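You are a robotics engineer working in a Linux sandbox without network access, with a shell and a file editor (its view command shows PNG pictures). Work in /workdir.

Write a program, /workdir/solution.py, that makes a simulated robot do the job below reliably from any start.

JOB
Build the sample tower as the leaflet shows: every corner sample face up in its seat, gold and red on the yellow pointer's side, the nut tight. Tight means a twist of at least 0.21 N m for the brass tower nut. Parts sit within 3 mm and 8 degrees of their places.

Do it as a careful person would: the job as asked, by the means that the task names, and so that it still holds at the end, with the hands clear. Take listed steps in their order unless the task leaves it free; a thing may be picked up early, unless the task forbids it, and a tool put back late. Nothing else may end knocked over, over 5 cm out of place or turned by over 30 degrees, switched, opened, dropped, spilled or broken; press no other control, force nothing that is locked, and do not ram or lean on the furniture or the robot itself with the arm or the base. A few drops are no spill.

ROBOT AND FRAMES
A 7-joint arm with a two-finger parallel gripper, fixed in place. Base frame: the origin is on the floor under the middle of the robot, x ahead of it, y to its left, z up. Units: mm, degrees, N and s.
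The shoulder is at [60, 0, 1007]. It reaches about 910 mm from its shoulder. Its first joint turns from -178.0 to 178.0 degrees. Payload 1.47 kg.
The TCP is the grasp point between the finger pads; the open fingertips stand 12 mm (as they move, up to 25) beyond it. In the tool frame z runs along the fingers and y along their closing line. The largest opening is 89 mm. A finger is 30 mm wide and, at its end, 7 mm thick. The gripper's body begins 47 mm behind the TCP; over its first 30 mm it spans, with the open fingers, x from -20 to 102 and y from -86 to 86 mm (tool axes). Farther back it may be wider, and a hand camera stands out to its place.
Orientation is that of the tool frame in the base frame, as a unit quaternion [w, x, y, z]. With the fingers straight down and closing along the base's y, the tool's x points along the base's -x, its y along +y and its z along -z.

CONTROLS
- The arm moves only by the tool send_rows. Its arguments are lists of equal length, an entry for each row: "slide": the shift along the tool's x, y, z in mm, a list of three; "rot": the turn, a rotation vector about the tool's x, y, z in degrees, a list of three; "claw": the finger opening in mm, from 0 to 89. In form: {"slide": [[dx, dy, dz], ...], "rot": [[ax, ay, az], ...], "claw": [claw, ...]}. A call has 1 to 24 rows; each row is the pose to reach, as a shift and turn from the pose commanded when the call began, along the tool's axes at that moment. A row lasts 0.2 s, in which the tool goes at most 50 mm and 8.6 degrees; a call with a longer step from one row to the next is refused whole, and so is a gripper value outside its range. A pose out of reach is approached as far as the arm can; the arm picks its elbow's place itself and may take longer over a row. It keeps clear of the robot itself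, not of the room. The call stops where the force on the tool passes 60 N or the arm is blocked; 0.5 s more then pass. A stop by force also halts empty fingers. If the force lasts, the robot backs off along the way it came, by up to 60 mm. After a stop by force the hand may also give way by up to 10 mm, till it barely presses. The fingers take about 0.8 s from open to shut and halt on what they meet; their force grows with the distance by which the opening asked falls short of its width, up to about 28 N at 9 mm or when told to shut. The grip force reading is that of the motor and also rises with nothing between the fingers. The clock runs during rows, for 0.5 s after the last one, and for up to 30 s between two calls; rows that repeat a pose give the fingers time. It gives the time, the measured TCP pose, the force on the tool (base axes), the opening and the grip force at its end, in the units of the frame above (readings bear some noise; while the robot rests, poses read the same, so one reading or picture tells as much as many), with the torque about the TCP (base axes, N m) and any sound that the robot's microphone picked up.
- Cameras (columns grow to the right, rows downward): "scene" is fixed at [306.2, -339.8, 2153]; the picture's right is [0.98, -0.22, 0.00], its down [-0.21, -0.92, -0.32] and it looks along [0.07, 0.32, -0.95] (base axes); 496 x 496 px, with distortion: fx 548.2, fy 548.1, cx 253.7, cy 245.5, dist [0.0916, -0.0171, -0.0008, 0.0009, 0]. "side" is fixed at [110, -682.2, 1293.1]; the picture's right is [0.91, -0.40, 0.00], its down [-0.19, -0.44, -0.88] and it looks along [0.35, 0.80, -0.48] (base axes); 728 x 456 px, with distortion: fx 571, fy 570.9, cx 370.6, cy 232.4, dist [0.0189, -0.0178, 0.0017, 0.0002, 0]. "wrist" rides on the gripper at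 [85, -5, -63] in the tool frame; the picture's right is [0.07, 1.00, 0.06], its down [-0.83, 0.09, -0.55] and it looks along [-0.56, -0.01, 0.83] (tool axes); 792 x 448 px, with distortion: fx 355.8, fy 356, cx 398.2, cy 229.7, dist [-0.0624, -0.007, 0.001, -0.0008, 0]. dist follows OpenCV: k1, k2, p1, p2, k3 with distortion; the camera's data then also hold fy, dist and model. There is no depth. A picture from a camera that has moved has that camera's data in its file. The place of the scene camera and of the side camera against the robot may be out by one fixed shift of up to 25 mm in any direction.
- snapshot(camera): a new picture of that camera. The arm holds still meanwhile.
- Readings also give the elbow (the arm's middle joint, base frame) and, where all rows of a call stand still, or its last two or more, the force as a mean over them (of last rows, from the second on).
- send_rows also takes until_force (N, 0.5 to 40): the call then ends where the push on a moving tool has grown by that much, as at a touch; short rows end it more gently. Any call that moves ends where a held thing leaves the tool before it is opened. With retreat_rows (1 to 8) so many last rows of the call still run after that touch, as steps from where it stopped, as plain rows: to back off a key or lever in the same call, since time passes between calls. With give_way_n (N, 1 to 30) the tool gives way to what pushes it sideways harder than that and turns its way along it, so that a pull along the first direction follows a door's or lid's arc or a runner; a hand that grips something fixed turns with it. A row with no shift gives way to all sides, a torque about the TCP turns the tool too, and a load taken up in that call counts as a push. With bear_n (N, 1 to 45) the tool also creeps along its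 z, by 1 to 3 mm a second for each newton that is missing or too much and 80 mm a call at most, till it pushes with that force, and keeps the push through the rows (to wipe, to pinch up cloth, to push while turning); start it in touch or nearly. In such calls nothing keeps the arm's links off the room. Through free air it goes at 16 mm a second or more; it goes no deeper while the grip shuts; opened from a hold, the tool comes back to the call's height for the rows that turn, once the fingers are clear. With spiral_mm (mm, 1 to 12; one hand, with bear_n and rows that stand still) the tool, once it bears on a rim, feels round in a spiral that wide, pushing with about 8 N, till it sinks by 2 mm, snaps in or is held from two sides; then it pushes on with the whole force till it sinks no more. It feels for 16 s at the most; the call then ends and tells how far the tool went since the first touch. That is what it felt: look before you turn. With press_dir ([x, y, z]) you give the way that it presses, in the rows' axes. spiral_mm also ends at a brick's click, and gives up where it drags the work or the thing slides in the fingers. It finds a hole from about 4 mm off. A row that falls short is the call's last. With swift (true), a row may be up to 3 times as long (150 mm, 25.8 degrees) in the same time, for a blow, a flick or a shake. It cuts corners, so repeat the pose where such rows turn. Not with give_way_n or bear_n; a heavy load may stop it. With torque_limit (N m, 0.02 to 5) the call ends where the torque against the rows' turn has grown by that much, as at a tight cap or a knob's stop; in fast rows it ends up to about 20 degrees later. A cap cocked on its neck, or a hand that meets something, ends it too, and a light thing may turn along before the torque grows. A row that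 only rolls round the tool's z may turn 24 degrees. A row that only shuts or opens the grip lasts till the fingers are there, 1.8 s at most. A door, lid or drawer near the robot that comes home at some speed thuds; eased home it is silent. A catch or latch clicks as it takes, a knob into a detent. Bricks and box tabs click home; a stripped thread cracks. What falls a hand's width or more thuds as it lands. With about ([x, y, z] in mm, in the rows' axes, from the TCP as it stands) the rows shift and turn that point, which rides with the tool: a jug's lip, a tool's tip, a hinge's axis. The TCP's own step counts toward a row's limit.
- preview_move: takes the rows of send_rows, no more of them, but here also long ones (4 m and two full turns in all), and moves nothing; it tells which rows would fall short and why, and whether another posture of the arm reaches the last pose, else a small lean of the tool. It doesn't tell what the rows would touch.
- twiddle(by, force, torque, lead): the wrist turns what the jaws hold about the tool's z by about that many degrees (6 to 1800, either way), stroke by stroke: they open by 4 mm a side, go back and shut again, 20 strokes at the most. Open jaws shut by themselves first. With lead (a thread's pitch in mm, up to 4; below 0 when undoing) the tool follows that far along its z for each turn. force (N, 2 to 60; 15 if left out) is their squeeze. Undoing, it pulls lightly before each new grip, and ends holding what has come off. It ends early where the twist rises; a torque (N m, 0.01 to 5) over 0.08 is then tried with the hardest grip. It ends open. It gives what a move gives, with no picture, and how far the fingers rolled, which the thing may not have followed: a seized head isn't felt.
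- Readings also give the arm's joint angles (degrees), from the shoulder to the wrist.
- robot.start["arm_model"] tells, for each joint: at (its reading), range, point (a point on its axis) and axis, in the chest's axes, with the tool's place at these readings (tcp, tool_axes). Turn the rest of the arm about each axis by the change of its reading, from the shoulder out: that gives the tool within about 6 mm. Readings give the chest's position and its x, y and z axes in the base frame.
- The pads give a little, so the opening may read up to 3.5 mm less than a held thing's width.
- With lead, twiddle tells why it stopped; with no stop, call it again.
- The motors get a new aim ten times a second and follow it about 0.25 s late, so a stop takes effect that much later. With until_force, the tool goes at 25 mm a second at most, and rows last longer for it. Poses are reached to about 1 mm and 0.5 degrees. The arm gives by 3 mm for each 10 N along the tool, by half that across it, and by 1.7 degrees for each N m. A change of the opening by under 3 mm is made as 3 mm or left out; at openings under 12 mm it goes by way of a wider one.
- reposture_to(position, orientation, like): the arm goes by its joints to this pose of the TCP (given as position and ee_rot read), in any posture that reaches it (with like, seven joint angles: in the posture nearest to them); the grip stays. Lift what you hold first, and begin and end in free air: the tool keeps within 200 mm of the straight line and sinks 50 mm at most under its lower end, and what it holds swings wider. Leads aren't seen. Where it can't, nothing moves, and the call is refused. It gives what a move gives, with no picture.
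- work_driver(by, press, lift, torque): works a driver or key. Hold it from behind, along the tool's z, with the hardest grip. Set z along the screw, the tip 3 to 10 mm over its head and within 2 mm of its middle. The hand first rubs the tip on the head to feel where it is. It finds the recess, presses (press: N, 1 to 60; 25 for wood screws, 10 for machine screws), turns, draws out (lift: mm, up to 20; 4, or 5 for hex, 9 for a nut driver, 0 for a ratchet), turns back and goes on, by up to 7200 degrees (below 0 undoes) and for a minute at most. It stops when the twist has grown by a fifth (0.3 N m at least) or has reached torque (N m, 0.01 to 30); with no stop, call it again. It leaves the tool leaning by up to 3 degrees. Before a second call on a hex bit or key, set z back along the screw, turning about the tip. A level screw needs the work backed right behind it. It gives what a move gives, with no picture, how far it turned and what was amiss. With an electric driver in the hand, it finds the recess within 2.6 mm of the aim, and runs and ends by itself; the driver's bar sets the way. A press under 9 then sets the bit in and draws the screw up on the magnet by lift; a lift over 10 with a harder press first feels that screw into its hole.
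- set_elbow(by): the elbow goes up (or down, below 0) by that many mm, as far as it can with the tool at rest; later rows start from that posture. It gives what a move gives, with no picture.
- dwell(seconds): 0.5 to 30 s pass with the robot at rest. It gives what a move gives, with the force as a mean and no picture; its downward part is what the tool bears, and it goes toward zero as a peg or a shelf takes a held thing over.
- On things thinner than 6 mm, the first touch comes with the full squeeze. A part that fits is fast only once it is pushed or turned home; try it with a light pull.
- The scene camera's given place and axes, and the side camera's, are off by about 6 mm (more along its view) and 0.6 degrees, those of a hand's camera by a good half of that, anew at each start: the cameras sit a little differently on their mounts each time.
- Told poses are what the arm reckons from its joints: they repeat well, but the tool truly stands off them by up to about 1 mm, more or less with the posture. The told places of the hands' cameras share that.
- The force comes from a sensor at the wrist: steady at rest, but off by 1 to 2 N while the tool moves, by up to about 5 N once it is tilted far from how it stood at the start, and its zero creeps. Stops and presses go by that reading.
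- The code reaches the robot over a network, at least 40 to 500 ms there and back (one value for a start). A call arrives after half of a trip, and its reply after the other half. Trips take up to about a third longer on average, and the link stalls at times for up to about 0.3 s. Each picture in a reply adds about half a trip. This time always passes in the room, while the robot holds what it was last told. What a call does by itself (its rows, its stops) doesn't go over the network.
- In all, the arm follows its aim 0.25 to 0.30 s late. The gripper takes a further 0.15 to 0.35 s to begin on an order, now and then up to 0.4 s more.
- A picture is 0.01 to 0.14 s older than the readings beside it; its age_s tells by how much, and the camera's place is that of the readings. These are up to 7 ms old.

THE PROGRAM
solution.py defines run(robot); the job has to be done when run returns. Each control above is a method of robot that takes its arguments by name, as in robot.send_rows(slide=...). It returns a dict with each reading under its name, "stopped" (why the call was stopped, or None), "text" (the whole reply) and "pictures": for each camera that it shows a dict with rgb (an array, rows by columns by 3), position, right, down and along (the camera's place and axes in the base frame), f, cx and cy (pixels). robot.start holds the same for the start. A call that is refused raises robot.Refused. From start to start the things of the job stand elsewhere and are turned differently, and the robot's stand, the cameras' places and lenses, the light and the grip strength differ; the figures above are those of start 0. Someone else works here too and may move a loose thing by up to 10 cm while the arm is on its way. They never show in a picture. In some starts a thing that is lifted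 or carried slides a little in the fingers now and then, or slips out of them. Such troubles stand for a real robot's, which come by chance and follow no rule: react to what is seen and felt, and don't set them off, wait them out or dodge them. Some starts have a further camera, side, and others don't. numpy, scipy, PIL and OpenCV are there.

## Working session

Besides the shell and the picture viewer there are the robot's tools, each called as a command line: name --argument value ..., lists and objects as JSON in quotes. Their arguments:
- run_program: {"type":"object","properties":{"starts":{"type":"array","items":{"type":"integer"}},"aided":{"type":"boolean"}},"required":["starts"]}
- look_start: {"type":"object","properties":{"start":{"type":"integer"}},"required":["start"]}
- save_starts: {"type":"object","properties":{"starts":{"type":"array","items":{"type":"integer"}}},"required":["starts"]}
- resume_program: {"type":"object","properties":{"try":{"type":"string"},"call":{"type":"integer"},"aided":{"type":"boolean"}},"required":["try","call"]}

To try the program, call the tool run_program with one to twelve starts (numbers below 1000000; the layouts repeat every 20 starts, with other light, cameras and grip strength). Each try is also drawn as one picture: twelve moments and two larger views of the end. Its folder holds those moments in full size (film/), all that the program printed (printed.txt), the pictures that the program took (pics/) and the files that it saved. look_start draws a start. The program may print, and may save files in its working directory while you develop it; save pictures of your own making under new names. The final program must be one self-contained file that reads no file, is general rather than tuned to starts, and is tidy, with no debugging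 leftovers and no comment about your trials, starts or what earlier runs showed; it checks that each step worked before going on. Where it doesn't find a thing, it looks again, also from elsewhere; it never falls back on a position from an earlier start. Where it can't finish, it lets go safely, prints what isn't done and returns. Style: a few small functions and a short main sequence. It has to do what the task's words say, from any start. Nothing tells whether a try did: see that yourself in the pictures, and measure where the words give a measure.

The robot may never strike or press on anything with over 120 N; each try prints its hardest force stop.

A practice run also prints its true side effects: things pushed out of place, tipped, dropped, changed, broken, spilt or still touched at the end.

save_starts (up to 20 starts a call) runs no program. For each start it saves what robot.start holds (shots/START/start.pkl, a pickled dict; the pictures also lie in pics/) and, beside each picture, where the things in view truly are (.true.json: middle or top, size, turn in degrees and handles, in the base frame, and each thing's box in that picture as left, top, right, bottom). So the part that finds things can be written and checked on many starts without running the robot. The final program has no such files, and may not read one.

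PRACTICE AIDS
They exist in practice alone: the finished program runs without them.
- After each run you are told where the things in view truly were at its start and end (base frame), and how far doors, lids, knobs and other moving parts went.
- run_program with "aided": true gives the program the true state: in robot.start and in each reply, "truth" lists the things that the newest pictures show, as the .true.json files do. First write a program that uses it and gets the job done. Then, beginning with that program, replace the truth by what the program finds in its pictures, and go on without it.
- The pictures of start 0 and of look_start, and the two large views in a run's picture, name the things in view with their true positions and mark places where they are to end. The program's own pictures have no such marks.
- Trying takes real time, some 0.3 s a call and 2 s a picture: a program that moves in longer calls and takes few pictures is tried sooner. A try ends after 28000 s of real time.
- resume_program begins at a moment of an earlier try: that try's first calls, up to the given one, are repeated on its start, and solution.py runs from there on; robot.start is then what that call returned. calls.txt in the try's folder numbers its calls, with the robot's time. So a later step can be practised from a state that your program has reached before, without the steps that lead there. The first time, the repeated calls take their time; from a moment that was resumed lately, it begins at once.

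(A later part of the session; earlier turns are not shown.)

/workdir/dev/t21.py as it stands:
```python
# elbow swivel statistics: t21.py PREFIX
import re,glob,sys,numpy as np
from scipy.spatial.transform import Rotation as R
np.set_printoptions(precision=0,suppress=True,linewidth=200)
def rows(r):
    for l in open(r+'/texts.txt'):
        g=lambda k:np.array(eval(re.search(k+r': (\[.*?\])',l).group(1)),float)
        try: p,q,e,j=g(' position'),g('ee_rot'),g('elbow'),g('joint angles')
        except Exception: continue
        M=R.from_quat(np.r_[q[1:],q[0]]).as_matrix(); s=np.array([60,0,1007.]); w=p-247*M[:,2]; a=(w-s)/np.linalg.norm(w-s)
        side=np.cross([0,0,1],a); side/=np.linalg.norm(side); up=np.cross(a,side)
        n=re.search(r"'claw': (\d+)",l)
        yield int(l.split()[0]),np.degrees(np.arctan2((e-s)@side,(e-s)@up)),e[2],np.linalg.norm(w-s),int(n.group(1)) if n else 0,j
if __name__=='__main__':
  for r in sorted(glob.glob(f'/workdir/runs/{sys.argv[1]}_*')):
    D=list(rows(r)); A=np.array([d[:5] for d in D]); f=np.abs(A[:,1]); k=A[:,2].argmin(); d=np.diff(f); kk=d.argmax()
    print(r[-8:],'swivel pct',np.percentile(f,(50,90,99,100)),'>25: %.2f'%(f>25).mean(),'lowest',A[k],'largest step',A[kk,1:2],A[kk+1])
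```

run_program --starts '[400,401,402,403,404,405,408,412,413,414,416,418]'

```text
start 400: the program ran to its end; ended at 1411 s after 590 calls; force stops 0; side effects: none; picture: runs/039_start400/film.png
truly, at the start (base frame, mm): tower foot middle [438.0, 200.0, 839.0], turned -83.0 degrees; black sleeve middle [199.0, 603.0, 764.0], turned -172.0 degrees; large tier middle [432.0, 577.0, 764.0], turned -173.0 degrees; large gold corner sample middle [446.0, 13.0, 761.0], turned -21.0 degrees; large red corner sample middle [589.0, 95.0, 761.0], turned -135.0 degrees; large blue corner sample middle [362.0, -15.0, 761.0], turned -25.0 degrees; large white corner sample middle [525.0, 53.0, 761.0], turned -31.0 degrees; black sleeve middle [179.0, 507.0, 764.0], turned 48.0 degrees; medium tier middle [276.0, 345.0, 764.0], turned -160.0 degrees; medium gold corner sample middle [632.0, -72.0, 761.0], turned -80.0 degrees; medium red corner sample middle [406.0, -124.0, 761.0], turned -28.0 degrees; medium blue corner sample middle [535.0, -75.0, 761.0], turned 174.0 degrees; medium white corner sample middle [473.0, -84.0, 761.0], turned -27.0 degrees; black sleeve middle [247.0, 457.0, 764.0], turned -169.0 degrees; small tier middle [449.0, 380.0, 764.0], turned 8.0 degrees; small gold corner sample middle [562.0, -212.0, 760.0], turned -103.0 degrees
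truly, at the end (base frame, mm): tower foot middle [438.0, 201.0, 839.0], turned -83.0 degrees; black sleeve middle [452.0, 203.0, 864.0], turned 136.0 degrees; large tier middle [452.0, 203.0, 795.0], turned -173.0 degrees; large gold corner sample middle [404.0, 241.0, 798.0], turned -83.0 degrees; large red corner sample middle [413.0, 155.0, 798.0], turned 7.0 degrees; large blue corner sample middle [501.0, 165.0, 798.0], turned 97.0 degrees; large white corner sample middle [491.0, 252.0, 798.0], turned -173.0 degrees; black sleeve middle [452.0, 203.0, 772.0], turned -4.0 degrees; medium tier middle [452.0, 203.0, 841.0], turned -174.0 degrees; medium gold corner sample middle [413.0, 234.0, 843.0], turned -84.0 degrees; medium red corner sample middle [420.0, 164.0, 843.0], turned 7.0 degrees; medium blue corner sample middle [491.0, 172.0, 843.0], turned 97.0 degrees; medium white corner sample middle [484.0, 242.0, 843.0], turned -174.0 degrees; black sleeve middle [452.0, 203.0, 818.0], turned 153.0 degrees; small tier middle [452.0, 203.0, 886.0], turned 5.0 degrees; small gold corner sample middle [422.0, 227.0, 888.0], turned -85.0 degrees
The tower is built and the nut is tight.
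wall 1308 cpu 83

start 401: the program ran to its end; ended at 1357 s after 597 calls; force stops 0; side effects: none; picture: runs/039_start401/film.png
truly, at the start (base frame, mm): tower foot middle [418.0, 158.0, 838.0], turned -63.0 degrees; black sleeve middle [198.0, 588.0, 759.0], turned -118.0 degrees; large tier middle [434.0, 528.0, 759.0], turned 85.0 degrees; large gold corner sample middle [388.0, -37.0, 757.0], turned 152.0 degrees; large red corner sample middle [581.0, 34.0, 757.0], turned 1.0 degrees; large blue corner sample middle [487.0, 17.0, 757.0], turned -56.0 degrees; large white corner sample middle [303.0, -8.0, 757.0], turned 146.0 degrees; black sleeve middle [208.0, 524.0, 759.0], turned 36.0 degrees; medium tier middle [267.0, 357.0, 759.0], turned 98.0 degrees; medium gold corner sample middle [357.0, -131.0, 756.0], turned -39.0 degrees; medium red corner sample middle [557.0, -78.0, 756.0], turned 8.0 degrees; medium blue corner sample middle [501.0, -139.0, 756.0], turned -51.0 degrees; medium white corner sample middle [427.0, -123.0, 756.0], turned -39.0 degrees; black sleeve middle [205.0, 466.0, 759.0], turned 122.0 degrees; small tier middle [434.0, 353.0, 759.0], turned 155.0 degrees; small gold corner sample middle [451.0, -202.0, 756.0], turned -71.0 degrees
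truly, at the end (base frame, mm): tower foot middle [418.0, 158.0, 838.0], turned -63.0 degrees; black sleeve middle [430.0, 164.0, 769.0], turned -166.0 degrees; large tier middle [431.0, 164.0, 793.0], turned 27.0 degrees; large gold corner sample middle [370.0, 184.0, 796.0], turned -64.0 degrees; large red corner sample middle [411.0, 103.0, 796.0], turned 26.0 degrees; large blue corner sample middle [492.0, 144.0, 795.0], turned 116.0 degrees; large white corner sample middle [451.0, 225.0, 796.0], turned -153.0 degrees; black sleeve middle [431.0, 164.0, 816.0], turned -12.0 degrees; medium tier middle [431.0, 165.0, 840.0], turned 26.0 degrees; medium gold corner sample middle [382.0, 182.0, 843.0], turned -64.0 degrees; medium red corner sample middle [414.0, 116.0, 843.0], turned 25.0 degrees; medium blue corner sample middle [480.0, 149.0, 842.0], turned 116.0 degrees; medium white corner sample middle [447.0, 214.0, 843.0], turned -154.0 degrees; black sleeve middle [430.0, 165.0, 864.0], turned 70.0 degrees; small tier middle [430.0, 165.0, 888.0], turned 115.0 degrees; small gold corner sample middle [392.0, 179.0, 890.0], turned -65.0 degrees
The tower is built and the nut is tight.
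wall 1302 cpu 80

start 402: the program ran to its end; ended at 1604 s after 639 calls; force stops 0; side effects: none; picture: runs/039_start402/film.png
truly, at the start (base frame, mm): tower foot middle [545.0, 250.0, 847.0], turned -178.0 degrees; black sleeve middle [477.0, 682.0, 769.0], turned 6.0 degrees; large tier middle [655.0, 591.0, 769.0], turned 86.0 degrees; large gold corner sample middle [618.0, 32.0, 765.0], turned -47.0 degrees; large red corner sample middle [540.0, 49.0, 765.0], turned -29.0 degrees; large blue corner sample middle [445.0, 4.0, 765.0], turned 123.0 degrees; large white corner sample middle [686.0, 23.0, 765.0], turned -97.0 degrees; black sleeve middle [577.0, 486.0, 769.0], turned -50.0 degrees; medium tier middle [476.0, 428.0, 769.0], turned 89.0 degrees; medium gold corner sample middle [617.0, -66.0, 765.0], turned -77.0 degrees; medium red corner sample middle [456.0, -95.0, 765.0], turned 146.0 degrees; medium blue corner sample middle [676.0, -113.0, 765.0], turned 159.0 degrees; medium white corner sample middle [525.0, -109.0, 765.0], turned 121.0 degrees; black sleeve middle [474.0, 524.0, 769.0], turned 28.0 degrees; small tier middle [683.0, 428.0, 769.0], turned -176.0 degrees; small gold corner sample middle [463.0, -212.0, 764.0], turned 149.0 degrees
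truly, at the end (base frame, mm): tower foot middle [545.0, 250.0, 847.0], turned -178.0 degrees; black sleeve middle [546.0, 236.0, 825.0], turned -23.0 degrees; large tier middle [546.0, 236.0, 801.0], turned 1.0 degrees; large gold corner sample middle [591.0, 282.0, 804.0], turned -179.0 degrees; large red corner sample middle [499.0, 281.0, 804.0], turned -89.0 degrees; large blue corner sample middle [501.0, 190.0, 804.0], turned 1.0 degrees; large white corner sample middle [593.0, 190.0, 804.0], turned 91.0 degrees; black sleeve middle [546.0, 236.0, 873.0], turned -78.0 degrees; medium tier middle [546.0, 236.0, 849.0], turned 2.0 degrees; medium gold corner sample middle [582.0, 274.0, 852.0], turned -178.0 degrees; medium red corner sample middle [507.0, 272.0, 852.0], turned -87.0 degrees; medium blue corner sample middle [510.0, 197.0, 852.0], turned 2.0 degrees; medium white corner sample middle [584.0, 200.0, 852.0], turned 92.0 degrees; black sleeve middle [546.0, 236.0, 777.0], turned 28.0 degrees; small tier middle [545.0, 236.0, 897.0], turned 92.0 degrees; small gold corner sample middle [573.0, 266.0, 899.0], turned -178.0 degrees
! regrasp large tier 0.00 0.00 [605.9 594.1 757.2] [ 0.  0. 38.] @75
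! 839.10 medium gold sample : the medium gold sample is no longer where it was [600. -71. 822.] 72.00 @360
! not there medium gold sample [618.4 -66.  765.5] @374
! regrasp small white sample 16.22 0.00 [ 557.9 -101.9  757.2] [ 0.  0. 38.] @458
The tower is built and the nut is tight.
wall 1381 cpu 82

start 403: the program ran to its end; ended at 1754 s after 713 calls; force stops 0; side effects: none; picture: runs/039_start403/film.png
truly, at the start (base frame, mm): tower foot middle [522.0, 67.0, 838.0], turned 65.0 degrees; black sleeve middle [530.0, 496.0, 765.0], turned 94.0 degrees; large tier middle [707.0, 397.0, 765.0], turned -43.0 degrees; large gold corner sample middle [456.0, -112.0, 762.0], turned -54.0 degrees; large red corner sample middle [640.0, -169.0, 760.0], turned 28.0 degrees; large blue corner sample middle [526.0, -124.0, 762.0], turned -53.0 degrees; large white corner sample middle [348.0, -85.0, 762.0], turned 109.0 degrees; black sleeve middle [468.0, 431.0, 765.0], turned 177.0 degrees; medium tier middle [471.0, 270.0, 765.0], turned 169.0 degrees; medium gold corner sample middle [341.0, -229.0, 762.0], turned -40.0 degrees; medium red corner sample middle [470.0, -267.0, 762.0], turned 129.0 degrees; medium blue corner sample middle [428.0, -236.0, 762.0], turned -55.0 degrees; medium white corner sample middle [552.0, -306.0, 762.0], turned -131.0 degrees; black sleeve middle [434.0, 391.0, 765.0], turned -81.0 degrees; small tier middle [609.0, 252.0, 765.0], turned 78.0 degrees; small gold corner sample middle [260.0, -331.0, 758.0], turned 78.0 degrees
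truly, at the end (base frame, mm): tower foot middle [518.0, 69.0, 838.0], turned 65.0 degrees; black sleeve middle [505.0, 74.0, 773.0], turned 56.0 degrees; large tier middle [506.0, 75.0, 795.0], turned -25.0 degrees; large gold corner sample middle [527.0, 17.0, 798.0], turned 65.0 degrees; large red corner sample middle [564.0, 96.0, 798.0], turned 155.0 degrees; large blue corner sample middle [485.0, 131.0, 798.0], turned -115.0 degrees; large white corner sample middle [449.0, 54.0, 798.0], turned -25.0 degrees; black sleeve middle [506.0, 74.0, 863.0], turned 136.0 degrees; medium tier middle [506.0, 74.0, 840.0], turned 154.0 degrees; medium gold corner sample middle [522.0, 28.0, 842.0], turned 64.0 degrees; medium red corner sample middle [552.0, 90.0, 842.0], turned 154.0 degrees; medium blue corner sample middle [489.0, 121.0, 842.0], turned -116.0 degrees; medium white corner sample middle [459.0, 58.0, 842.0], turned -26.0 degrees; black sleeve middle [507.0, 74.0, 818.0], turned -118.0 degrees; small tier middle [506.0, 74.0, 885.0], turned -26.0 degrees; small gold corner sample middle [518.0, 37.0, 887.0], turned 64.0 degrees
! overview for large white sample @103
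! not there large white sample [809.1 152.6 783.7] @124
! overview for large white sample @150
! not there large white sample [815.2 156.8 782.2] @172
! 992.60 medium red sample : the medium red sample is no longer where it was [ 484. -254.  819.] 68.20 @412
! not there medium red sample [ 469.7 -265.6  761.4] @426
The tower is built and the nut is tight.
wall 1660 cpu 173

start 404: the program ran to its end; ended at 1412 s after 655 calls; force stops 0; side effects: none; picture: runs/039_start404/film.png
truly, at the start (base frame, mm): tower foot middle [563.0, 198.0, 841.0], turned -75.0 degrees; black sleeve middle [322.0, 648.0, 760.0], turned -177.0 degrees; large tier middle [498.0, 596.0, 768.0], turned -108.0 degrees; large gold corner sample middle [545.0, 19.0, 767.0], turned -57.0 degrees; large red corner sample middle [739.0, 38.0, 766.0], turned 10.0 degrees; large blue corner sample middle [445.0, 1.0, 767.0], turned 133.0 degrees; large white corner sample middle [634.0, 14.0, 767.0], turned -51.0 degrees; black sleeve middle [350.0, 532.0, 768.0], turned -65.0 degrees; medium tier middle [387.0, 328.0, 768.0], turned -26.0 degrees; medium gold corner sample middle [688.0, -108.0, 766.0], turned 161.0 degrees; medium red corner sample middle [455.0, -95.0, 766.0], turned -158.0 degrees; medium blue corner sample middle [547.0, -99.0, 766.0], turned -54.0 degrees; medium white corner sample middle [615.0, -71.0, 766.0], turned -7.0 degrees; black sleeve middle [500.0, 413.0, 768.0], turned 122.0 degrees; small tier middle [590.0, 395.0, 768.0], turned -160.0 degrees; small gold corner sample middle [478.0, -177.0, 766.0], turned -39.0 degrees
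truly, at the end (base frame, mm): tower foot middle [563.0, 198.0, 841.0], turned -75.0 degrees; black sleeve middle [577.0, 202.0, 865.0], turned 38.0 degrees; large tier middle [576.0, 202.0, 798.0], turned -164.0 degrees; large gold corner sample middle [524.0, 231.0, 801.0], turned -75.0 degrees; large red corner sample middle [547.0, 149.0, 801.0], turned 15.0 degrees; large blue corner sample middle [629.0, 172.0, 801.0], turned 106.0 degrees; large white corner sample middle [606.0, 254.0, 801.0], turned -164.0 degrees; black sleeve middle [577.0, 201.0, 821.0], turned -111.0 degrees; medium tier middle [576.0, 202.0, 843.0], turned -75.0 degrees; medium gold corner sample middle [535.0, 226.0, 845.0], turned -76.0 degrees; medium red corner sample middle [553.0, 159.0, 845.0], turned 15.0 degrees; medium blue corner sample middle [618.0, 178.0, 845.0], turned 105.0 degrees; medium white corner sample middle [601.0, 244.0, 845.0], turned -165.0 degrees; black sleeve middle [576.0, 203.0, 776.0], turned 62.0 degrees; small tier middle [576.0, 202.0, 887.0], turned -164.0 degrees; small gold corner sample middle [544.0, 220.0, 889.0], turned -74.0 degrees
! 337.60 large red sample : the large red sample was not lifted [717.  34. 820.] 16.00 @165
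! regrasp sleeve 90.00 90.00 [355.  401.9 769.1] [ 0.  0. 38.] @412
! regrasp small tier 0.00 0.00 [414.1 353.9 757.1] [ 0.  0. 38.] @453
The tower is built and the nut is tight.
wall 1362 cpu 90

start 405: the program ran to its end; ended at 1286 s after 571 calls; force stops 0; side effects: none; picture: runs/039_start405/film.png
truly, at the start (base frame, mm): tower foot middle [582.0, 289.0, 838.0], turned -64.0 degrees; black sleeve middle [326.0, 696.0, 755.0], turned -38.0 degrees; large tier middle [583.0, 658.0, 763.0], turned 101.0 degrees; large gold corner sample middle [515.0, 98.0, 761.0], turned -37.0 degrees; large red corner sample middle [714.0, 102.0, 757.0], turned -73.0 degrees; large blue corner sample middle [556.0, 79.0, 761.0], turned 141.0 degrees; large white corner sample middle [435.0, 60.0, 761.0], turned -147.0 degrees; black sleeve middle [331.0, 610.0, 763.0], turned -135.0 degrees; medium tier middle [435.0, 442.0, 763.0], turned -65.0 degrees; medium gold corner sample middle [446.0, -62.0, 760.0], turned 131.0 degrees; medium red corner sample middle [605.0, 0.0, 760.0], turned -27.0 degrees; medium blue corner sample middle [519.0, -35.0, 760.0], turned 132.0 degrees; medium white corner sample middle [688.0, -14.0, 760.0], turned -63.0 degrees; black sleeve middle [380.0, 540.0, 763.0], turned 152.0 degrees; small tier middle [656.0, 491.0, 763.0], turned 16.0 degrees; small gold corner sample middle [541.0, -137.0, 760.0], turned -162.0 degrees
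truly, at the end (base frame, mm): tower foot middle [580.0, 290.0, 838.0], turned -65.0 degrees; black sleeve middle [593.0, 296.0, 862.0], turned -86.0 degrees; large tier middle [593.0, 296.0, 794.0], turned 27.0 degrees; large gold corner sample middle [535.0, 315.0, 797.0], turned -64.0 degrees; large red corner sample middle [574.0, 238.0, 797.0], turned 27.0 degrees; large blue corner sample middle [652.0, 277.0, 797.0], turned 117.0 degrees; large white corner sample middle [612.0, 354.0, 797.0], turned -154.0 degrees; black sleeve middle [593.0, 297.0, 772.0], turned -170.0 degrees; medium tier middle [593.0, 296.0, 840.0], turned -63.0 degrees; medium gold corner sample middle [546.0, 311.0, 842.0], turned -63.0 degrees; medium red corner sample middle [578.0, 249.0, 842.0], turned 28.0 degrees; medium blue corner sample middle [640.0, 281.0, 842.0], turned 118.0 degrees; medium white corner sample middle [608.0, 343.0, 842.0], turned -153.0 degrees; black sleeve middle [594.0, 296.0, 817.0], turned 118.0 degrees; small tier middle [593.0, 296.0, 885.0], turned -63.0 degrees; small gold corner sample middle [557.0, 309.0, 887.0], turned -63.0 degrees
! regrasp large tier 0.00 0.00 [582.1 618.1 751.7] [ 0.  0. 38.] @75
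The tower is built and the nut is tight.
wall 1247 cpu 75

start 408: the program ran to its end; ended at 1510 s after 600 calls; force stops 0; side effects: none; picture: runs/039_start408/film.png
truly, at the start (base frame, mm): tower foot middle [588.0, 164.0, 833.0], turned -119.0 degrees; black sleeve middle [491.0, 570.0, 755.0], turned 87.0 degrees; large tier middle [691.0, 507.0, 755.0], turned 89.0 degrees; large gold corner sample middle [425.0, -7.0, 753.0], turned 126.0 degrees; large red corner sample middle [736.0, -19.0, 750.0], turned 11.0 degrees; large blue corner sample middle [616.0, -32.0, 753.0], turned 163.0 degrees; large white corner sample middle [538.0, -33.0, 753.0], turned -37.0 degrees; black sleeve middle [511.0, 449.0, 755.0], turned -64.0 degrees; medium tier middle [521.0, 353.0, 755.0], turned 0.0 degrees; medium gold corner sample middle [645.0, -206.0, 752.0], turned -138.0 degrees; medium red corner sample middle [487.0, -128.0, 752.0], turned 128.0 degrees; medium blue corner sample middle [582.0, -134.0, 752.0], turned -12.0 degrees; medium white corner sample middle [421.0, -131.0, 752.0], turned 96.0 degrees; black sleeve middle [510.0, 518.0, 755.0], turned -5.0 degrees; small tier middle [713.0, 341.0, 755.0], turned 95.0 degrees; small gold corner sample middle [382.0, -246.0, 752.0], turned 72.0 degrees
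truly, at the end (base frame, mm): tower foot middle [588.0, 165.0, 833.0], turned -119.0 degrees; black sleeve middle [600.0, 158.0, 764.0], turned 58.0 degrees; large tier middle [601.0, 157.0, 788.0], turned 61.0 degrees; large gold corner sample middle [584.0, 219.0, 791.0], turned -120.0 degrees; large red corner sample middle [538.0, 140.0, 791.0], turned -29.0 degrees; large blue corner sample middle [618.0, 96.0, 791.0], turned 60.0 degrees; large white corner sample middle [663.0, 175.0, 791.0], turned 151.0 degrees; black sleeve middle [601.0, 157.0, 859.0], turned -94.0 degrees; medium tier middle [601.0, 158.0, 835.0], turned -28.0 degrees; medium gold corner sample middle [587.0, 207.0, 837.0], turned -118.0 degrees; medium red corner sample middle [551.0, 143.0, 837.0], turned -28.0 degrees; medium blue corner sample middle [617.0, 108.0, 837.0], turned 62.0 degrees; medium white corner sample middle [650.0, 172.0, 837.0], turned 152.0 degrees; black sleeve middle [601.0, 158.0, 811.0], turned -51.0 degrees; small tier middle [601.0, 158.0, 882.0], turned 61.0 degrees; small gold corner sample middle [589.0, 197.0, 884.0], turned -119.0 degrees
The tower is built and the nut is tight.
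wall 1369 cpu 78

start 412: the program ran to its end; ended at 1576 s after 697 calls; force stops 0; side effects: none; picture: runs/039_start412/film.png
truly, at the start (base frame, mm): tower foot middle [530.0, 19.0, 840.0], turned -74.0 degrees; black sleeve middle [382.0, 452.0, 761.0], turned 5.0 degrees; large tier middle [614.0, 373.0, 761.0], turned 75.0 degrees; large gold corner sample middle [453.0, -148.0, 759.0], turned 98.0 degrees; large red corner sample middle [556.0, -167.0, 759.0], turned -10.0 degrees; large blue corner sample middle [333.0, -117.0, 759.0], turned 104.0 degrees; large white corner sample middle [401.0, -130.0, 759.0], turned 109.0 degrees; black sleeve middle [402.0, 427.0, 761.0], turned 112.0 degrees; medium tier middle [412.0, 235.0, 761.0], turned 89.0 degrees; medium gold corner sample middle [466.0, -256.0, 758.0], turned -52.0 degrees; medium red corner sample middle [324.0, -186.0, 758.0], turned 61.0 degrees; medium blue corner sample middle [387.0, -252.0, 758.0], turned -66.0 degrees; medium white corner sample middle [525.0, -304.0, 758.0], turned -37.0 degrees; black sleeve middle [371.0, 388.0, 761.0], turned -105.0 degrees; small tier middle [603.0, 198.0, 761.0], turned 67.0 degrees; small gold corner sample middle [493.0, -384.0, 758.0], turned -67.0 degrees
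truly, at the end (base frame, mm): tower foot middle [530.0, 19.0, 840.0], turned -74.0 degrees; black sleeve middle [544.0, 22.0, 818.0], turned -53.0 degrees; large tier middle [544.0, 23.0, 794.0], turned 106.0 degrees; large gold corner sample middle [487.0, 55.0, 797.0], turned -75.0 degrees; large red corner sample middle [513.0, -34.0, 797.0], turned 16.0 degrees; large blue corner sample middle [600.0, -9.0, 797.0], turned 106.0 degrees; large white corner sample middle [575.0, 79.0, 797.0], turned -164.0 degrees; black sleeve middle [544.0, 22.0, 865.0], turned 66.0 degrees; medium tier middle [544.0, 23.0, 842.0], turned 16.0 degrees; medium gold corner sample middle [499.0, 48.0, 844.0], turned -74.0 degrees; medium red corner sample middle [519.0, -22.0, 844.0], turned 16.0 degrees; medium blue corner sample middle [589.0, -3.0, 844.0], turned 106.0 degrees; medium white corner sample middle [570.0, 68.0, 844.0], turned -165.0 degrees; black sleeve middle [543.0, 23.0, 770.0], turned -149.0 degrees; small tier middle [544.0, 23.0, 889.0], turned 15.0 degrees; small gold corner sample middle [509.0, 43.0, 891.0], turned -75.0 degrees
! overview for large tier @71
! not there small white sample [779.  146.5 750.2] @447
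! not there small white sample [868.   -2.7 758.5] @453
! overview for small white sample @453
! 1186.40 header : the header was not lifted [473. 417. 822.] 0.00 @589
! regrasp header 90.00 90.00 [471.8 296.2 760.2] [ 0.  0. 38.] @606
! regrasp header 90.00 0.00 [534.  186.  749.3] [ 0.  0. 38.] @621
The tower is built and the nut is tight.
wall 1541 cpu 164

start 413: the program ran to its end; ended at 1411 s after 653 calls; force stops 0; side effects: none; picture: runs/039_start413/film.png
truly, at the start (base frame, mm): tower foot middle [465.0, 246.0, 828.0], turned -75.0 degrees; black sleeve middle [182.0, 603.0, 752.0], turned 145.0 degrees; large tier middle [455.0, 606.0, 752.0], turned 113.0 degrees; large gold corner sample middle [498.0, 107.0, 749.0], turned -52.0 degrees; large red corner sample middle [651.0, 108.0, 749.0], turned -179.0 degrees; large blue corner sample middle [576.0, 107.0, 749.0], turned -20.0 degrees; large white corner sample middle [405.0, 70.0, 749.0], turned 111.0 degrees; black sleeve middle [200.0, 553.0, 752.0], turned -4.0 degrees; medium tier middle [316.0, 393.0, 752.0], turned -151.0 degrees; medium gold corner sample middle [433.0, -72.0, 749.0], turned -90.0 degrees; medium red corner sample middle [664.0, -6.0, 749.0], turned -73.0 degrees; medium blue corner sample middle [512.0, -12.0, 749.0], turned -36.0 degrees; medium white corner sample middle [593.0, -47.0, 749.0], turned -75.0 degrees; black sleeve middle [231.0, 515.0, 752.0], turned -161.0 degrees; small tier middle [481.0, 428.0, 752.0], turned -90.0 degrees; small gold corner sample middle [381.0, -135.0, 748.0], turned -50.0 degrees
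truly, at the end (base frame, mm): tower foot middle [464.0, 246.0, 828.0], turned -75.0 degrees; black sleeve middle [478.0, 251.0, 760.0], turned 71.0 degrees; large tier middle [478.0, 250.0, 783.0], turned 104.0 degrees; large gold corner sample middle [424.0, 282.0, 786.0], turned -76.0 degrees; large red corner sample middle [446.0, 196.0, 786.0], turned 14.0 degrees; large blue corner sample middle [532.0, 218.0, 786.0], turned 104.0 degrees; large white corner sample middle [510.0, 304.0, 786.0], turned -165.0 degrees; black sleeve middle [478.0, 250.0, 853.0], turned -51.0 degrees; medium tier middle [478.0, 250.0, 830.0], turned -165.0 degrees; medium gold corner sample middle [433.0, 276.0, 832.0], turned -76.0 degrees; medium red corner sample middle [452.0, 207.0, 832.0], turned 15.0 degrees; medium blue corner sample middle [521.0, 225.0, 832.0], turned 105.0 degrees; medium white corner sample middle [504.0, 294.0, 832.0], turned -165.0 degrees; black sleeve middle [478.0, 251.0, 807.0], turned 168.0 degrees; small tier middle [478.0, 250.0, 876.0], turned -164.0 degrees; small gold corner sample middle [444.0, 270.0, 878.0], turned -74.0 degrees
! 197.90 large tier : the large tier is no longer where it was [458. 599. 815.] 38.70 @89
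! 1164.60 nut : the nut is no longer where it was [293. 511. 804.] 43.50 @595
The tower is built and the nut is tight.
wall 1356 cpu 112

start 414: the program ran to its end; ended at 1396 s after 621 calls; force stops 0; side effects: none; picture: runs/039_start414/film.png
truly, at the start (base frame, mm): tower foot middle [482.0, 39.0, 826.0], turned -81.0 degrees; black sleeve middle [286.0, 473.0, 742.0], turned 94.0 degrees; large tier middle [534.0, 433.0, 752.0], turned -80.0 degrees; large gold corner sample middle [422.0, -137.0, 749.0], turned 124.0 degrees; large red corner sample middle [600.0, -73.0, 749.0], turned -26.0 degrees; large blue corner sample middle [366.0, -150.0, 749.0], turned -82.0 degrees; large white corner sample middle [517.0, -146.0, 749.0], turned -79.0 degrees; black sleeve middle [350.0, 418.0, 752.0], turned -29.0 degrees; medium tier middle [384.0, 249.0, 752.0], turned -85.0 degrees; medium gold corner sample middle [360.0, -240.0, 748.0], turned -162.0 degrees; medium red corner sample middle [453.0, -253.0, 748.0], turned -53.0 degrees; medium blue corner sample middle [528.0, -248.0, 748.0], turned -42.0 degrees; medium white corner sample middle [587.0, -234.0, 748.0], turned 18.0 degrees; black sleeve middle [316.0, 384.0, 752.0], turned -21.0 degrees; small tier middle [539.0, 226.0, 752.0], turned -117.0 degrees; small gold corner sample middle [328.0, -390.0, 746.0], turned -90.0 degrees
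truly, at the end (base frame, mm): tower foot middle [482.0, 39.0, 826.0], turned -81.0 degrees; black sleeve middle [497.0, 41.0, 851.0], turned 13.0 degrees; large tier middle [496.0, 41.0, 782.0], turned -81.0 degrees; large gold corner sample middle [446.0, 77.0, 785.0], turned -81.0 degrees; large red corner sample middle [460.0, -9.0, 785.0], turned 9.0 degrees; large blue corner sample middle [546.0, 5.0, 785.0], turned 99.0 degrees; large white corner sample middle [532.0, 90.0, 785.0], turned -171.0 degrees; black sleeve middle [496.0, 40.0, 805.0], turned -79.0 degrees; medium tier middle [496.0, 41.0, 828.0], turned -81.0 degrees; medium gold corner sample middle [455.0, 69.0, 830.0], turned -81.0 degrees; medium red corner sample middle [467.0, 0.0, 830.0], turned 9.0 degrees; medium blue corner sample middle [536.0, 11.0, 830.0], turned 99.0 degrees; medium white corner sample middle [526.0, 81.0, 830.0], turned -171.0 degrees; black sleeve middle [496.0, 40.0, 759.0], turned -72.0 degrees; small tier middle [496.0, 41.0, 873.0], turned -171.0 degrees; small gold corner sample middle [465.0, 63.0, 875.0], turned -80.0 degrees
! 279.40 large white sample : the large white sample is no longer where it was [ 494. -150.  804.] 82.00 @124
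The tower is built and the nut is tight.
wall 1296 cpu 96

start 416: the program ran to its end; ended at 1801 s after 748 calls; force stops 0; side effects: none; picture: runs/039_start416/film.png
truly, at the start (base frame, mm): tower foot middle [472.0, 335.0, 832.0], turned 16.0 degrees; black sleeve middle [244.0, 762.0, 759.0], turned -139.0 degrees; large tier middle [464.0, 752.0, 759.0], turned -112.0 degrees; large gold corner sample middle [529.0, 156.0, 756.0], turned 134.0 degrees; large red corner sample middle [619.0, 231.0, 756.0], turned -103.0 degrees; large blue corner sample middle [380.0, 121.0, 756.0], turned -171.0 degrees; large white corner sample middle [448.0, 137.0, 756.0], turned 129.0 degrees; black sleeve middle [244.0, 675.0, 759.0], turned -42.0 degrees; medium tier middle [307.0, 537.0, 759.0], turned -94.0 degrees; medium gold corner sample middle [435.0, 26.0, 755.0], turned 112.0 degrees; medium red corner sample middle [508.0, 50.0, 755.0], turned -8.0 degrees; medium blue corner sample middle [556.0, 58.0, 755.0], turned 178.0 degrees; medium white corner sample middle [625.0, 92.0, 755.0], turned -178.0 degrees; black sleeve middle [406.0, 518.0, 759.0], turned 92.0 degrees; small tier middle [496.0, 567.0, 759.0], turned -97.0 degrees; small gold corner sample middle [418.0, -87.0, 755.0], turned 76.0 degrees
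truly, at the end (base frame, mm): tower foot middle [472.0, 335.0, 832.0], turned 16.0 degrees; black sleeve middle [244.0, 762.0, 759.0], turned -139.0 degrees; large tier middle [464.0, 752.0, 759.0], turned -112.0 degrees; large gold corner sample middle [529.0, 156.0, 756.0], turned 134.0 degrees; large red corner sample middle [619.0, 231.0, 756.0], turned -103.0 degrees; large blue corner sample middle [380.0, 121.0, 756.0], turned -171.0 degrees; large white corner sample middle [448.0, 137.0, 756.0], turned 129.0 degrees; black sleeve middle [467.0, 348.0, 766.0], turned -86.0 degrees; medium tier middle [307.0, 537.0, 759.0], turned -94.0 degrees; medium gold corner sample middle [435.0, 26.0, 755.0], turned 112.0 degrees; medium red corner sample middle [508.0, 50.0, 755.0], turned -8.0 degrees; medium blue corner sample middle [556.0, 58.0, 755.0], turned 178.0 degrees; medium white corner sample middle [625.0, 92.0, 755.0], turned -178.0 degrees; black sleeve middle [406.0, 518.0, 759.0], turned 92.0 degrees; small tier middle [496.0, 567.0, 759.0], turned -97.0 degrees; small gold corner sample middle [418.0, -87.0, 755.0], turned 76.0 degrees
! not there large tier [465.1 752.8 758.1] @71
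! overview for large tier @71
! not there large tier [465.1 752.7 758.2] @91
! overview for large tier @111
! not there large tier [464.7 752.5 758.9] @134
! 363.80 large tier : the large tier was not found [336. 345. 856.] 88.80 @152
! overview for large tier @166
! not there large tier [464.9 752.7 757.8] @186
Stopped: the large tier could not be put in its place
Not done: large tier, large white sample, large blue sample, large red sample, large gold sample, sleeve, medium tier, medium whit
wall 1135 cpu 106

start 418: the program ran to its end; ended at 1353 s after 590 calls; force stops 0; side effects: none; picture: runs/039_start418/film.png
truly, at the start (base frame, mm): tower foot middle [448.0, 163.0, 837.0], turned 72.0 degrees; black sleeve middle [178.0, 507.0, 762.0], turned -143.0 degrees; large tier middle [412.0, 551.0, 762.0], turned 77.0 degrees; large gold corner sample middle [403.0, -10.0, 759.0], turned -43.0 degrees; large red corner sample middle [566.0, -77.0, 759.0], turned 81.0 degrees; large blue corner sample middle [297.0, -68.0, 759.0], turned 150.0 degrees; large white corner sample middle [479.0, -34.0, 759.0], turned -88.0 degrees; black sleeve middle [295.0, 441.0, 762.0], turned -143.0 degrees; medium tier middle [268.0, 322.0, 762.0], turned 100.0 degrees; medium gold corner sample middle [576.0, -192.0, 758.0], turned -102.0 degrees; medium red corner sample middle [485.0, -116.0, 758.0], turned 118.0 degrees; medium blue corner sample middle [401.0, -143.0, 758.0], turned 131.0 degrees; medium white corner sample middle [352.0, -149.0, 758.0], turned -37.0 degrees; black sleeve middle [247.0, 415.0, 762.0], turned -66.0 degrees; small tier middle [466.0, 351.0, 762.0], turned 12.0 degrees; small gold corner sample middle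 [413.0, -279.0, 758.0], turned 131.0 degrees
truly, at the end (base frame, mm): tower foot middle [448.0, 162.0, 837.0], turned 72.0 degrees; black sleeve middle [435.0, 167.0, 770.0], turned 170.0 degrees; large tier middle [435.0, 166.0, 793.0], turned -18.0 degrees; large gold corner sample middle [463.0, 111.0, 795.0], turned 71.0 degrees; large red corner sample middle [491.0, 194.0, 795.0], turned 161.0 degrees; large blue corner sample middle [408.0, 222.0, 795.0], turned -108.0 degrees; large white corner sample middle [379.0, 139.0, 795.0], turned -17.0 degrees; black sleeve middle [435.0, 166.0, 861.0], turned -173.0 degrees; medium tier middle [435.0, 166.0, 838.0], turned 71.0 degrees; medium gold corner sample middle [457.0, 122.0, 841.0], turned 71.0 degrees; medium red corner sample middle [480.0, 188.0, 841.0], turned 161.0 degrees; medium blue corner sample middle [413.0, 211.0, 841.0], turned -109.0 degrees; medium white corner sample middle [390.0, 145.0, 841.0], turned -18.0 degrees; black sleeve middle [434.0, 167.0, 815.0], turned -100.0 degrees; small tier middle [435.0, 166.0, 884.0], turned -15.0 degrees; small gold corner sample middle [454.0, 133.0, 886.0], turned 77.0 degrees
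The tower is built and the nut is tight.
wall 1381 cpu 85
```

```bash
cd /workdir && head -40 runs/039_start416/trace.txt | cut -c1-200; python3 dev/t21.py 039 | tail -14; grep -c "reposture" runs/039_*/texts.txt; grep -l "blocked\|leant" runs/039_*/texts.txt
```

```text
cal 8 [-0.3  2.4 -0.9  0.1  0.2 -0.1] 0.982 0.91 f 247.40 [ 88.   -2.9 -62.4] #7 @40
found 20 [] #15 @40
  tower [-0.  -0.   0.6  0.   0.   0.1] 0.81 0.87 0.92 #18 @46
 inspect [244.7 676.  758.9] 20 / 20 #20 @51
sleeve at [245.1 675.3 748.4] tilt 0.00 0.98 @51
  plan 0.19 24.16 inf @51
  pre [ 0.4  0.   0.3 -0.   0.  -0.1] 0.99 room 22.39 #21 @53
  down None [ 0.   0.2 -0.3 -0.   0.  -0.1] [51. 60. 23. 66. 18. 55. 82.] @54
  route [  0  15  15 120 135 135 135 180 180 180 180 180 180] 0.00 5 @56
  inhand [ 0.  -0.2 -0.2  0.   0.1 -0. ] 0.92 23.50 #22 @59
  rod [ 0.2 -0.9 -0.1] 0.90 #23 @59
  lower False [-0.3  0.3  0.6  0.   0.  -0.2] [ 0.6  0.3 -0.3] @60
  lower True [-0.5 -0.2  0.7  0.   0.  -0.2] [0.4 0.  0.5] @61
  tower [ 0.4 -0.   0.1  0.   0.   0.1] 0.87 0.82 #25 @68
  CHECK [-0.7 -0.2  0.1 -0.3  0.4 -0. ] 0.85 0.50 #26 @68
 inspect [465.1 752.8 758.1] 19 / 19 #27 @71
! not there large tier [465.1 752.8 758.1] @71
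! overview for large tier @71
 inspect [465.1 752.7 758.2] 19 / 19 #28 @91
! not there large tier [465.1 752.7 758.2] @91
 inspect [438.1 221.7 748.6] 18 / 19 #30 @98
 inspect [593.4 384.8 748.6] 18 / 19 #32 @105
 inspect [374.6 437.8 748.6] 18 / 19 #34 @111
! overview for large tier @111
 inspect [464.7 752.5 758.9] 19 / 19 #35 @134
! not there large tier [464.7 752.5 758.9] @134
 inspect [562.8 258.4 748.6] 18 / 19 #37 @140
 inspect [499.3 474.4 748.6] 18 / 19 #39 @146
 inspect [344.  311.4 748.6] 18 / 19 #41 @152
Trouble with the large tier: the large tier was not found
! 363.80 large tier : the large tier was not found [336. 345. 856.] 88.80 @152
  tower [-0.3  0.  -0.1  0.   0.  -0.1] 0.85 0.80 #43 @160
  CHECK [ 1.4 -0.5  1.   1.1 -0.5 -0.8] 0.27 0.68 #44 @160
 @160
 inspect [470.2 348.1 789.4] 18 / 19 #46 @166
! overview for large tier @166
 inspect [464.9 752.7 757.8] 19 / 19 #47 @186
! not there large tier [464.9 752.7 757.8] @186
 inspect [437.8 222.1 748.5] 18 / 19 #49 @193
 inspect [593.5 384.8 748.5] 18 / 19 #51 @200
start400 swivel pct [ 2. 13. 25. 27.] >25: 0.01 lowest [ 402.   13. 1160.  644.    2.] largest step [1.] [ 308.  -20. 1279.  360.   19.]
start401 swivel pct [ 3. 13. 22. 30.] >25: 0.01 lowest [ 403.   -1. 1129.  682.    9.] largest step [4.] [ 552.   27. 1242.  347.    6.]
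start402 swivel pct [ 4. 16. 28. 38.] >25: 0.02 lowest [  82.   13. 1023.  704.    1.] largest step [7.] [  85.   38. 1162.  695.   14.]
start403 swivel pct [ 2. 12. 25. 48.] >25: 0.01 lowest [  60.  -25. 1105.  715.    2.] largest step [2.] [ 640.  -19. 1179.  672.   16.]
start404 swivel pct [ 4. 15. 31. 42.] >25: 0.02 lowest [  84.  -11. 1075.  706.    1.] largest step [1.] [ 406.  -29. 1136.  698.   24.]
start405 swivel pct [ 4. 14. 25. 35.] >25: 0.02 lowest [  79.   17. 1018.  701.    1.] largest step [-16.] [  92.  -34. 1083.  694.   24.]
start408 swivel pct [ 4. 16. 31. 51.] >25: 0.03 lowest [  89.  -19. 1055.  701.    1.] largest step [-9.] [  79.  -32. 1147.  647.   16.]
start412 swivel pct [ 3. 11. 20. 25.] >25: 0.00 lowest [ 424.   -1. 1109.  688.    3.] largest step [-2.] [ 226.  -20. 1244.  579.   14.]
start413 swivel pct [ 3. 10. 22. 53.] >25: 0.01 lowest [  85.   19. 1095.  718.    2.] largest step [-8.] [ 565.  -25. 1149.  691.   19.]
start414 swivel pct [ 2. 13. 24. 51.] >25: 0.01 lowest [ 515.   19. 1164.  638.    2.] largest step [-0.] [ 209.   24. 1262.  332.   18.]
start416 swivel pct [ 4. 18. 31. 44.] >25: 0.04 lowest [ 478.  -44. 1061.  708.    2.] largest step [1.] [ 585.   25. 1154.  708.   10.]
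start418 swivel pct [ 3. 10. 20. 22.] >25: 0.00 lowest [  54.  -13. 1163.  637.    1.] largest step [3.] [ 487.   20. 1256.  331.    6.]
runs/039_start400/texts.txt:28
runs/039_start401/texts.txt:22
runs/039_start402/texts.txt:13
runs/039_start403/texts.txt:28
runs/039_start404/texts.txt:26
runs/039_start405/texts.txt:4
runs/039_start408/texts.txt:25
runs/039_start412/texts.txt:24
runs/039_start413/texts.txt:29
runs/039_start414/texts.txt:29
runs/039_start416/texts.txt:23
runs/039_start418/texts.txt:23
```

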